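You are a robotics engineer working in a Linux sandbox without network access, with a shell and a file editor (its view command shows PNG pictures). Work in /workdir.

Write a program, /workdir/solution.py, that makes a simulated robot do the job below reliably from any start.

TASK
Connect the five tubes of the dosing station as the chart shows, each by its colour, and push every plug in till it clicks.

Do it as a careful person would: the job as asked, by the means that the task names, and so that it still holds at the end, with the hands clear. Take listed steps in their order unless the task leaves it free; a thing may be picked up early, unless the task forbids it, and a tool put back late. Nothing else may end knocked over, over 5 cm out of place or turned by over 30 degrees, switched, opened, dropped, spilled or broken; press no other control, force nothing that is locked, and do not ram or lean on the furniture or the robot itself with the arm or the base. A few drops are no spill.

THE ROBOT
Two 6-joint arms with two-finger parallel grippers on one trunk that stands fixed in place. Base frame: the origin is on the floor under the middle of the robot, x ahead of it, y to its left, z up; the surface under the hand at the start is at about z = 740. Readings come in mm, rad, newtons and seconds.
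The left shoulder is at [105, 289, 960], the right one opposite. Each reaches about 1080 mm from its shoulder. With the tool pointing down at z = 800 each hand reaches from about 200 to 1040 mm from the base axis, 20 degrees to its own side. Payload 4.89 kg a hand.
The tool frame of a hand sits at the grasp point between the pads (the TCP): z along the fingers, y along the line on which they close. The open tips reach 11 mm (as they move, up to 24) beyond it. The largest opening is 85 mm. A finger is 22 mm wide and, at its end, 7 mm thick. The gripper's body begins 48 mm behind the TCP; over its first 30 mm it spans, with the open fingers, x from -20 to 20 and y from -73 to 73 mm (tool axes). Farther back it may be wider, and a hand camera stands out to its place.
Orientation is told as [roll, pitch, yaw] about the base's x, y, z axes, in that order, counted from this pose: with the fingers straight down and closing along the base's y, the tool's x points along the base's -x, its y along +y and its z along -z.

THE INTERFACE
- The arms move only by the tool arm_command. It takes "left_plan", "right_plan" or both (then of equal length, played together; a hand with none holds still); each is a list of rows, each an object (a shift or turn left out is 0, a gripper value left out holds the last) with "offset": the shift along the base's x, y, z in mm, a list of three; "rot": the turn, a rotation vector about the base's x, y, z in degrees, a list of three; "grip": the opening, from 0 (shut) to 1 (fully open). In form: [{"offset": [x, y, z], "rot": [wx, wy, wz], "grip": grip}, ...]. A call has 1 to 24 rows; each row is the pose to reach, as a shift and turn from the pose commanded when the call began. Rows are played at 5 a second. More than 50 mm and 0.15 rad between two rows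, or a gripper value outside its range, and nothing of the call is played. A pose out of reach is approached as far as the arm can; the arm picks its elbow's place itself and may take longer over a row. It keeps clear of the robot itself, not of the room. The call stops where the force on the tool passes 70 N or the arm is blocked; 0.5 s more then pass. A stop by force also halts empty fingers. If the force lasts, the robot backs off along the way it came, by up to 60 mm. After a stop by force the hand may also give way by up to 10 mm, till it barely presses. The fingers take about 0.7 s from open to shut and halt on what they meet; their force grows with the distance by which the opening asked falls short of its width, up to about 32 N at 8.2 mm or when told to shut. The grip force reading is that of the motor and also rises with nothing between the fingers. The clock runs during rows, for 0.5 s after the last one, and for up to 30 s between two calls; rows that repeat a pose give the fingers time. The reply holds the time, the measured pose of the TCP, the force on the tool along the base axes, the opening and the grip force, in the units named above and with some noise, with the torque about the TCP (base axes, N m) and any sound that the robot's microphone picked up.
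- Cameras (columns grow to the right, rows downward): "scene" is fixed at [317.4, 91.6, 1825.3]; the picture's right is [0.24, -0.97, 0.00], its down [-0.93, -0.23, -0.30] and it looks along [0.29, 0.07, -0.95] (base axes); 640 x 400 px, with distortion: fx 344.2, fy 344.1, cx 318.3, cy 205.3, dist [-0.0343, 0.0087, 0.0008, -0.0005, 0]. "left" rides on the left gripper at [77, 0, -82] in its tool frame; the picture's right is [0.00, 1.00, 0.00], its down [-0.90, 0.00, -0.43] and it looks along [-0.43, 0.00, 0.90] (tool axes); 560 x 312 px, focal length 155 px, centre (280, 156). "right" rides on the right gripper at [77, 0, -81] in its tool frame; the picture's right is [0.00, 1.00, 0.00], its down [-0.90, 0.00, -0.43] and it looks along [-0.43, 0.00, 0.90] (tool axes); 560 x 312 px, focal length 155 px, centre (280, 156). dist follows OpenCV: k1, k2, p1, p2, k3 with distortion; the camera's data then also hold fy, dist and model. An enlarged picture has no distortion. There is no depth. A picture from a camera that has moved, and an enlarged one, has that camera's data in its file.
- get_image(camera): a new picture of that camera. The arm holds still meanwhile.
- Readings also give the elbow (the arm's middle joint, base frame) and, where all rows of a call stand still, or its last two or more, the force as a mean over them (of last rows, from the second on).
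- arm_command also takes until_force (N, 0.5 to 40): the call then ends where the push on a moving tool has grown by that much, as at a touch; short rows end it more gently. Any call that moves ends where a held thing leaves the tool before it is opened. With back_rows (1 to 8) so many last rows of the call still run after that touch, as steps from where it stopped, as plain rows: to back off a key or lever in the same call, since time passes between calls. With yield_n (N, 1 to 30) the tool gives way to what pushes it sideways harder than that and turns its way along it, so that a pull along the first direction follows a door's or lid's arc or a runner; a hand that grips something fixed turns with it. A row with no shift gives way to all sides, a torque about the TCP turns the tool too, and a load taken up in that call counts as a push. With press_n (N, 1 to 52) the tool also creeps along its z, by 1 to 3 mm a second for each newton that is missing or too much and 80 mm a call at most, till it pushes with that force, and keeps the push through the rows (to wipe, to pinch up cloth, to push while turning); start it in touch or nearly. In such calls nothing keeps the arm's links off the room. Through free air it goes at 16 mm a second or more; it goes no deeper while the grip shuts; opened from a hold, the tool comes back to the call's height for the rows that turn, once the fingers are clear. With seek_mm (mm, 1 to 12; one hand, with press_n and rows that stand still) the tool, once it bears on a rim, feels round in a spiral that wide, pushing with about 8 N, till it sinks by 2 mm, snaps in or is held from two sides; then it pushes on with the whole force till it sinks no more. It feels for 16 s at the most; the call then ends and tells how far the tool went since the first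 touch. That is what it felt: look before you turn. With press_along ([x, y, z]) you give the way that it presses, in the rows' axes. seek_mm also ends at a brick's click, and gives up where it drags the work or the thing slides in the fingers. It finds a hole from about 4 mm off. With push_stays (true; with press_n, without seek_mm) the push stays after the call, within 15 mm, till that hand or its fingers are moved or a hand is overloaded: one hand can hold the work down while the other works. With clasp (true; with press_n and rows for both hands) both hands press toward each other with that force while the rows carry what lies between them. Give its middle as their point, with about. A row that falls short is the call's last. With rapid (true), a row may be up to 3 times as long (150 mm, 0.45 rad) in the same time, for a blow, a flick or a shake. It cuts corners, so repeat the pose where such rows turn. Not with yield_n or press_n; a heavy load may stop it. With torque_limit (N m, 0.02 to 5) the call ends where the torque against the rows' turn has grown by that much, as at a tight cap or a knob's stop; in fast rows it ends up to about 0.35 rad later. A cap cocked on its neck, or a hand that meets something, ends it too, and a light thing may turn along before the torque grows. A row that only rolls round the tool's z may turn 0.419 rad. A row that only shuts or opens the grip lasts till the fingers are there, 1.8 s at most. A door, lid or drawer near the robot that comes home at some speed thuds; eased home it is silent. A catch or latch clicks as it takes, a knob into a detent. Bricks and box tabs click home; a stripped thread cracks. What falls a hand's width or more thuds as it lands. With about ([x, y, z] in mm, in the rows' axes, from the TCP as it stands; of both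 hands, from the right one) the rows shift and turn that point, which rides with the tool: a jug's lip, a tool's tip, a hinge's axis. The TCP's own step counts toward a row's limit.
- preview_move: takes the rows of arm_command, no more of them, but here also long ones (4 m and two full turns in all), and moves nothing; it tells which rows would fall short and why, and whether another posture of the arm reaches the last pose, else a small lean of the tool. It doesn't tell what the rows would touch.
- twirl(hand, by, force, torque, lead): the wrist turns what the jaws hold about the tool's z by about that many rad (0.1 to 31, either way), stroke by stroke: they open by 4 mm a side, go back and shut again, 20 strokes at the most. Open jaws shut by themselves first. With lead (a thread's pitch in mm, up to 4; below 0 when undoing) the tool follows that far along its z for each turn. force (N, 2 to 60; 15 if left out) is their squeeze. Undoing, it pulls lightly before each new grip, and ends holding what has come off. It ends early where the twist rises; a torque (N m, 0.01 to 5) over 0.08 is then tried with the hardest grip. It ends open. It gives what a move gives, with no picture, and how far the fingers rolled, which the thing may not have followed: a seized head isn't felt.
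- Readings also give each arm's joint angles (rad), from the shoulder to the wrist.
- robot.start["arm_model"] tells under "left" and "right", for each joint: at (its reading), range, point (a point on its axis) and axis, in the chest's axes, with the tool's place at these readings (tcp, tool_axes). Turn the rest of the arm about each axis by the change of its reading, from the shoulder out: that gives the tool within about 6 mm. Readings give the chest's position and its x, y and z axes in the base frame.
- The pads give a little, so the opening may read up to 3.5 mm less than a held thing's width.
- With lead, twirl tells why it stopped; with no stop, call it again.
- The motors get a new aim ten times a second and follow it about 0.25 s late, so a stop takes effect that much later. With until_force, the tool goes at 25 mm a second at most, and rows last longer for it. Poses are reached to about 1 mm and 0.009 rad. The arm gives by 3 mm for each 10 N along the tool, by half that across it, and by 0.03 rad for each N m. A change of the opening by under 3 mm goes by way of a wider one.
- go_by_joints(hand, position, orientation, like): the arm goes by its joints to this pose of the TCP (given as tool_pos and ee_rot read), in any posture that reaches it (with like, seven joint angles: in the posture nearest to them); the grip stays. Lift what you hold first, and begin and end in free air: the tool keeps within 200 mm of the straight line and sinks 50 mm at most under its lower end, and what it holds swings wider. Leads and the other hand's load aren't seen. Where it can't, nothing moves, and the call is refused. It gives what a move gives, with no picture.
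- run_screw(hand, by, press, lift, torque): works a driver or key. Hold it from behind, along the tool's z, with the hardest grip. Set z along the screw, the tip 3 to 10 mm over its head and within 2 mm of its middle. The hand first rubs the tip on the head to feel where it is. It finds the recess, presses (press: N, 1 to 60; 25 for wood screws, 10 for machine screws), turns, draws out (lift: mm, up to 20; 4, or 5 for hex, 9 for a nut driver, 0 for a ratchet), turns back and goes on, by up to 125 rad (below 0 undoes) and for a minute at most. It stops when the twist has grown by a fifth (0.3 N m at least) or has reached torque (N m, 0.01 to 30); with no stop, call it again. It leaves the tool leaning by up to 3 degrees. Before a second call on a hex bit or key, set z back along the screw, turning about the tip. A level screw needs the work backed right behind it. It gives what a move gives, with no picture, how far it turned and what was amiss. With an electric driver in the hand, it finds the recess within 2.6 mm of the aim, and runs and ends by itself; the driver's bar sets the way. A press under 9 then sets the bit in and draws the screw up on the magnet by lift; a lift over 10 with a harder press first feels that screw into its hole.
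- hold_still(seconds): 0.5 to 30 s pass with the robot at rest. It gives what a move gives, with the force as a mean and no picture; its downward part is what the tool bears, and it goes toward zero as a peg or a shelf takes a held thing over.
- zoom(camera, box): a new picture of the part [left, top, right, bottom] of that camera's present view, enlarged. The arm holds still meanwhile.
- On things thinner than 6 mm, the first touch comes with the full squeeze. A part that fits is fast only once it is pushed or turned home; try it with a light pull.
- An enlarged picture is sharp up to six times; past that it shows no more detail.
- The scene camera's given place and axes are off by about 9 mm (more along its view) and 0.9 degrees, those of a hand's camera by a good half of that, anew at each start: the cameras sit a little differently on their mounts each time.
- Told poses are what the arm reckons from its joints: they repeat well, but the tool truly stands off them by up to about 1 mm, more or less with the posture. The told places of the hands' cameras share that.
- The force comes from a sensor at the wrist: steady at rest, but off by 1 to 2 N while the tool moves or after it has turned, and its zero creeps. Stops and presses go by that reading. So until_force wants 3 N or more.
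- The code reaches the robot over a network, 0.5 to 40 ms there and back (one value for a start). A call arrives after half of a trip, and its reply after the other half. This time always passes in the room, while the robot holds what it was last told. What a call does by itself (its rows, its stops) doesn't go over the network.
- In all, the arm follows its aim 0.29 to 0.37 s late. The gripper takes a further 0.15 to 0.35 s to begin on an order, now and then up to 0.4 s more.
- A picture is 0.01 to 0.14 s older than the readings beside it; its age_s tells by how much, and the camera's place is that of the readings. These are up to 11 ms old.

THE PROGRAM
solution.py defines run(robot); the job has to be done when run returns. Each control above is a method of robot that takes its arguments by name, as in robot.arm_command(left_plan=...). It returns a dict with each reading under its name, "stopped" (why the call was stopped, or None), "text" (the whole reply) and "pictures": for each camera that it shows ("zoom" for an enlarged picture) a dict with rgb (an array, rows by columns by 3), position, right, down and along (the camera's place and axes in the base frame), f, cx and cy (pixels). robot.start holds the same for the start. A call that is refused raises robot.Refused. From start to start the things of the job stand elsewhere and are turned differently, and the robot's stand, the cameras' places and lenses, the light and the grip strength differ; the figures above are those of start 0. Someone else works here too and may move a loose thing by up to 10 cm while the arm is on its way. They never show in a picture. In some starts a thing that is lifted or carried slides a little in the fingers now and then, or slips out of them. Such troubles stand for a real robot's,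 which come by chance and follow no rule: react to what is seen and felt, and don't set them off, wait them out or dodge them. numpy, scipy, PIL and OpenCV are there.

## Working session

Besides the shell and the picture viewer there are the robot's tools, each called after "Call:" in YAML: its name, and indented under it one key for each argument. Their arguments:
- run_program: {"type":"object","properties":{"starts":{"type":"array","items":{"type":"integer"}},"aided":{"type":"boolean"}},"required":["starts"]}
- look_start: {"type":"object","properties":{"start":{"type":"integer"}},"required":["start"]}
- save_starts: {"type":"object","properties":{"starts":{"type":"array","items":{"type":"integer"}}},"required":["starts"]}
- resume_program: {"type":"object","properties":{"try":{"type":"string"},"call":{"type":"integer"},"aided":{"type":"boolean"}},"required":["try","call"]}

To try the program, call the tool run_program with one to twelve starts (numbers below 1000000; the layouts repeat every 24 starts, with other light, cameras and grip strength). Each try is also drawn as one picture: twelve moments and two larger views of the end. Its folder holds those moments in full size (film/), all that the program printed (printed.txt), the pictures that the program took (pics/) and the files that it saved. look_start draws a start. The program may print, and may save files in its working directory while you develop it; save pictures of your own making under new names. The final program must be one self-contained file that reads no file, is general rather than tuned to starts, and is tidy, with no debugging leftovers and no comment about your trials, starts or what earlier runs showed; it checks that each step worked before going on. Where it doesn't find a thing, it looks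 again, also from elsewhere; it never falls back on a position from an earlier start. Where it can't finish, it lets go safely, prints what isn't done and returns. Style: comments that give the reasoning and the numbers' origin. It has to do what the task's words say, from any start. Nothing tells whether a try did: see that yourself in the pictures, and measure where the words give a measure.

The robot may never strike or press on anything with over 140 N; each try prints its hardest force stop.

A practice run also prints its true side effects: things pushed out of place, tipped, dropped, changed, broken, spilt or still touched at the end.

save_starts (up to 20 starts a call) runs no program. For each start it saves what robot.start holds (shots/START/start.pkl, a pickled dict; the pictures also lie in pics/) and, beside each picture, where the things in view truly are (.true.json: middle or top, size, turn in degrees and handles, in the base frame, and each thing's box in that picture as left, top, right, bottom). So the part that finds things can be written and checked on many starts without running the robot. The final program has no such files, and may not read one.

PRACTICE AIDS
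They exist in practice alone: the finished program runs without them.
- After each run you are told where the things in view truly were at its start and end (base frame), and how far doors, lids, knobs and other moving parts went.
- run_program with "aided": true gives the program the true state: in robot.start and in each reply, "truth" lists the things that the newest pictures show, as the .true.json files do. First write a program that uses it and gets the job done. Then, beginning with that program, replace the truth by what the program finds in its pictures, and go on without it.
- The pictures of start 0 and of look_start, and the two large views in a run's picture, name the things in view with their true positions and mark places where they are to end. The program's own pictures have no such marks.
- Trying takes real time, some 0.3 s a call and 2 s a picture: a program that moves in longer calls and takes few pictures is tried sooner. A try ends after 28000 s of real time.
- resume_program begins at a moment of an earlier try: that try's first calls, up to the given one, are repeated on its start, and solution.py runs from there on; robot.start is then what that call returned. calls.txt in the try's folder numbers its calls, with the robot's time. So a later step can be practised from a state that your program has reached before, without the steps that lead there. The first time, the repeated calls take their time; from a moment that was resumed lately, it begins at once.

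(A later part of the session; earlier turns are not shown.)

View /workdir/v/a.png

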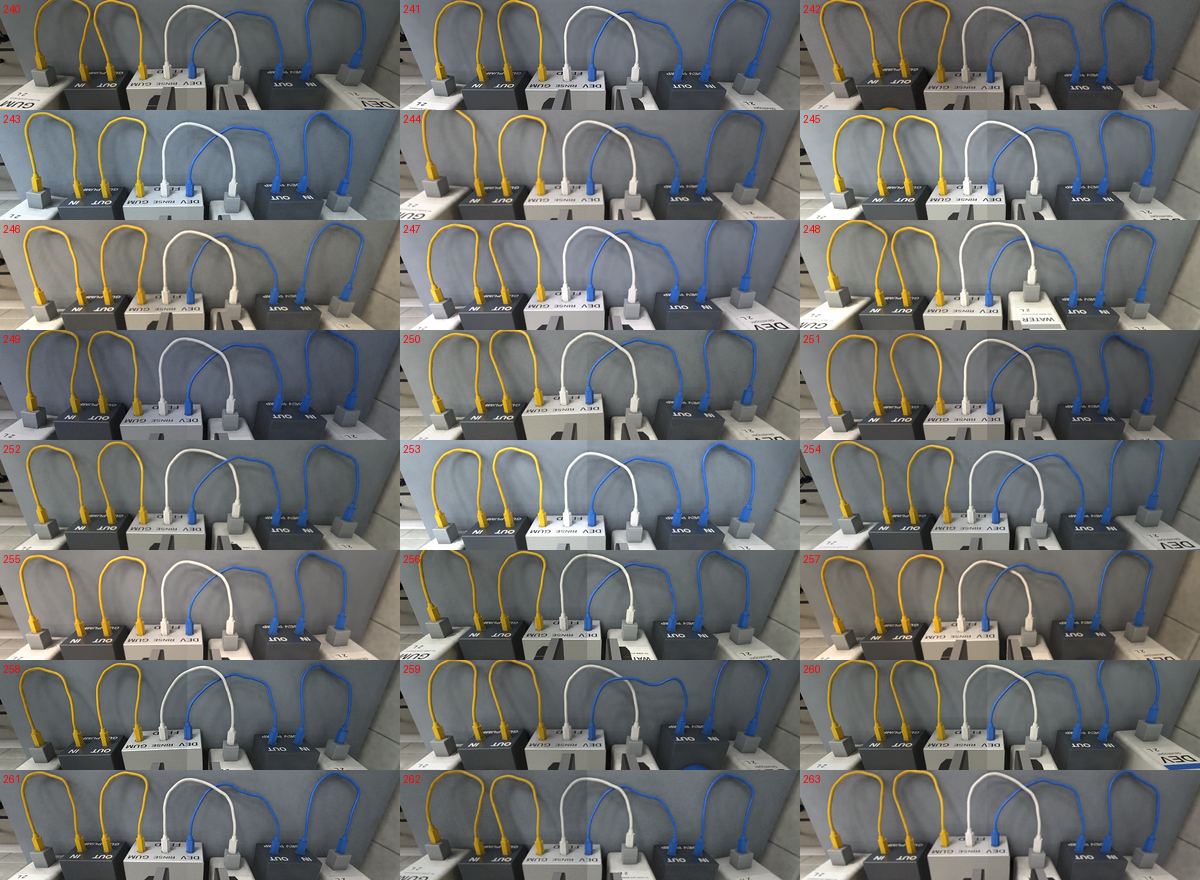

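```bash
cd /workdir && python sv.py 259 && python -c "
from PIL import Image
i=Image.open('v/a.png'); i.resize((i.width*4//5,i.height*4//5),Image.LANCZOS).save('v/a.png')"
```

```text
(no output)
```

View /workdir/v/a.png

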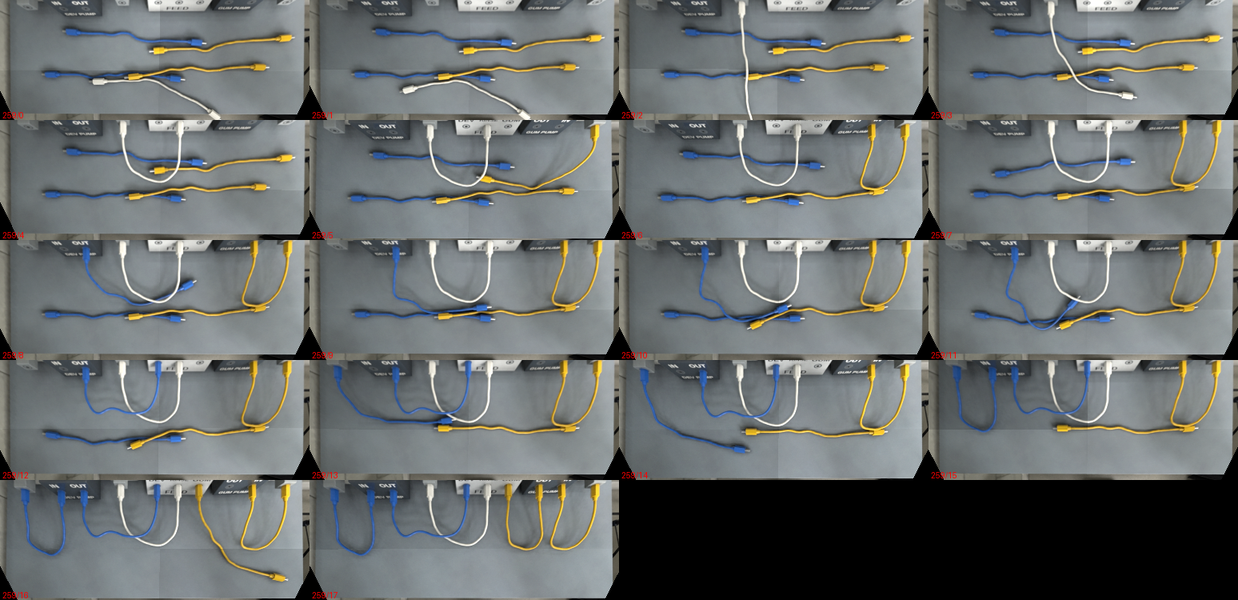

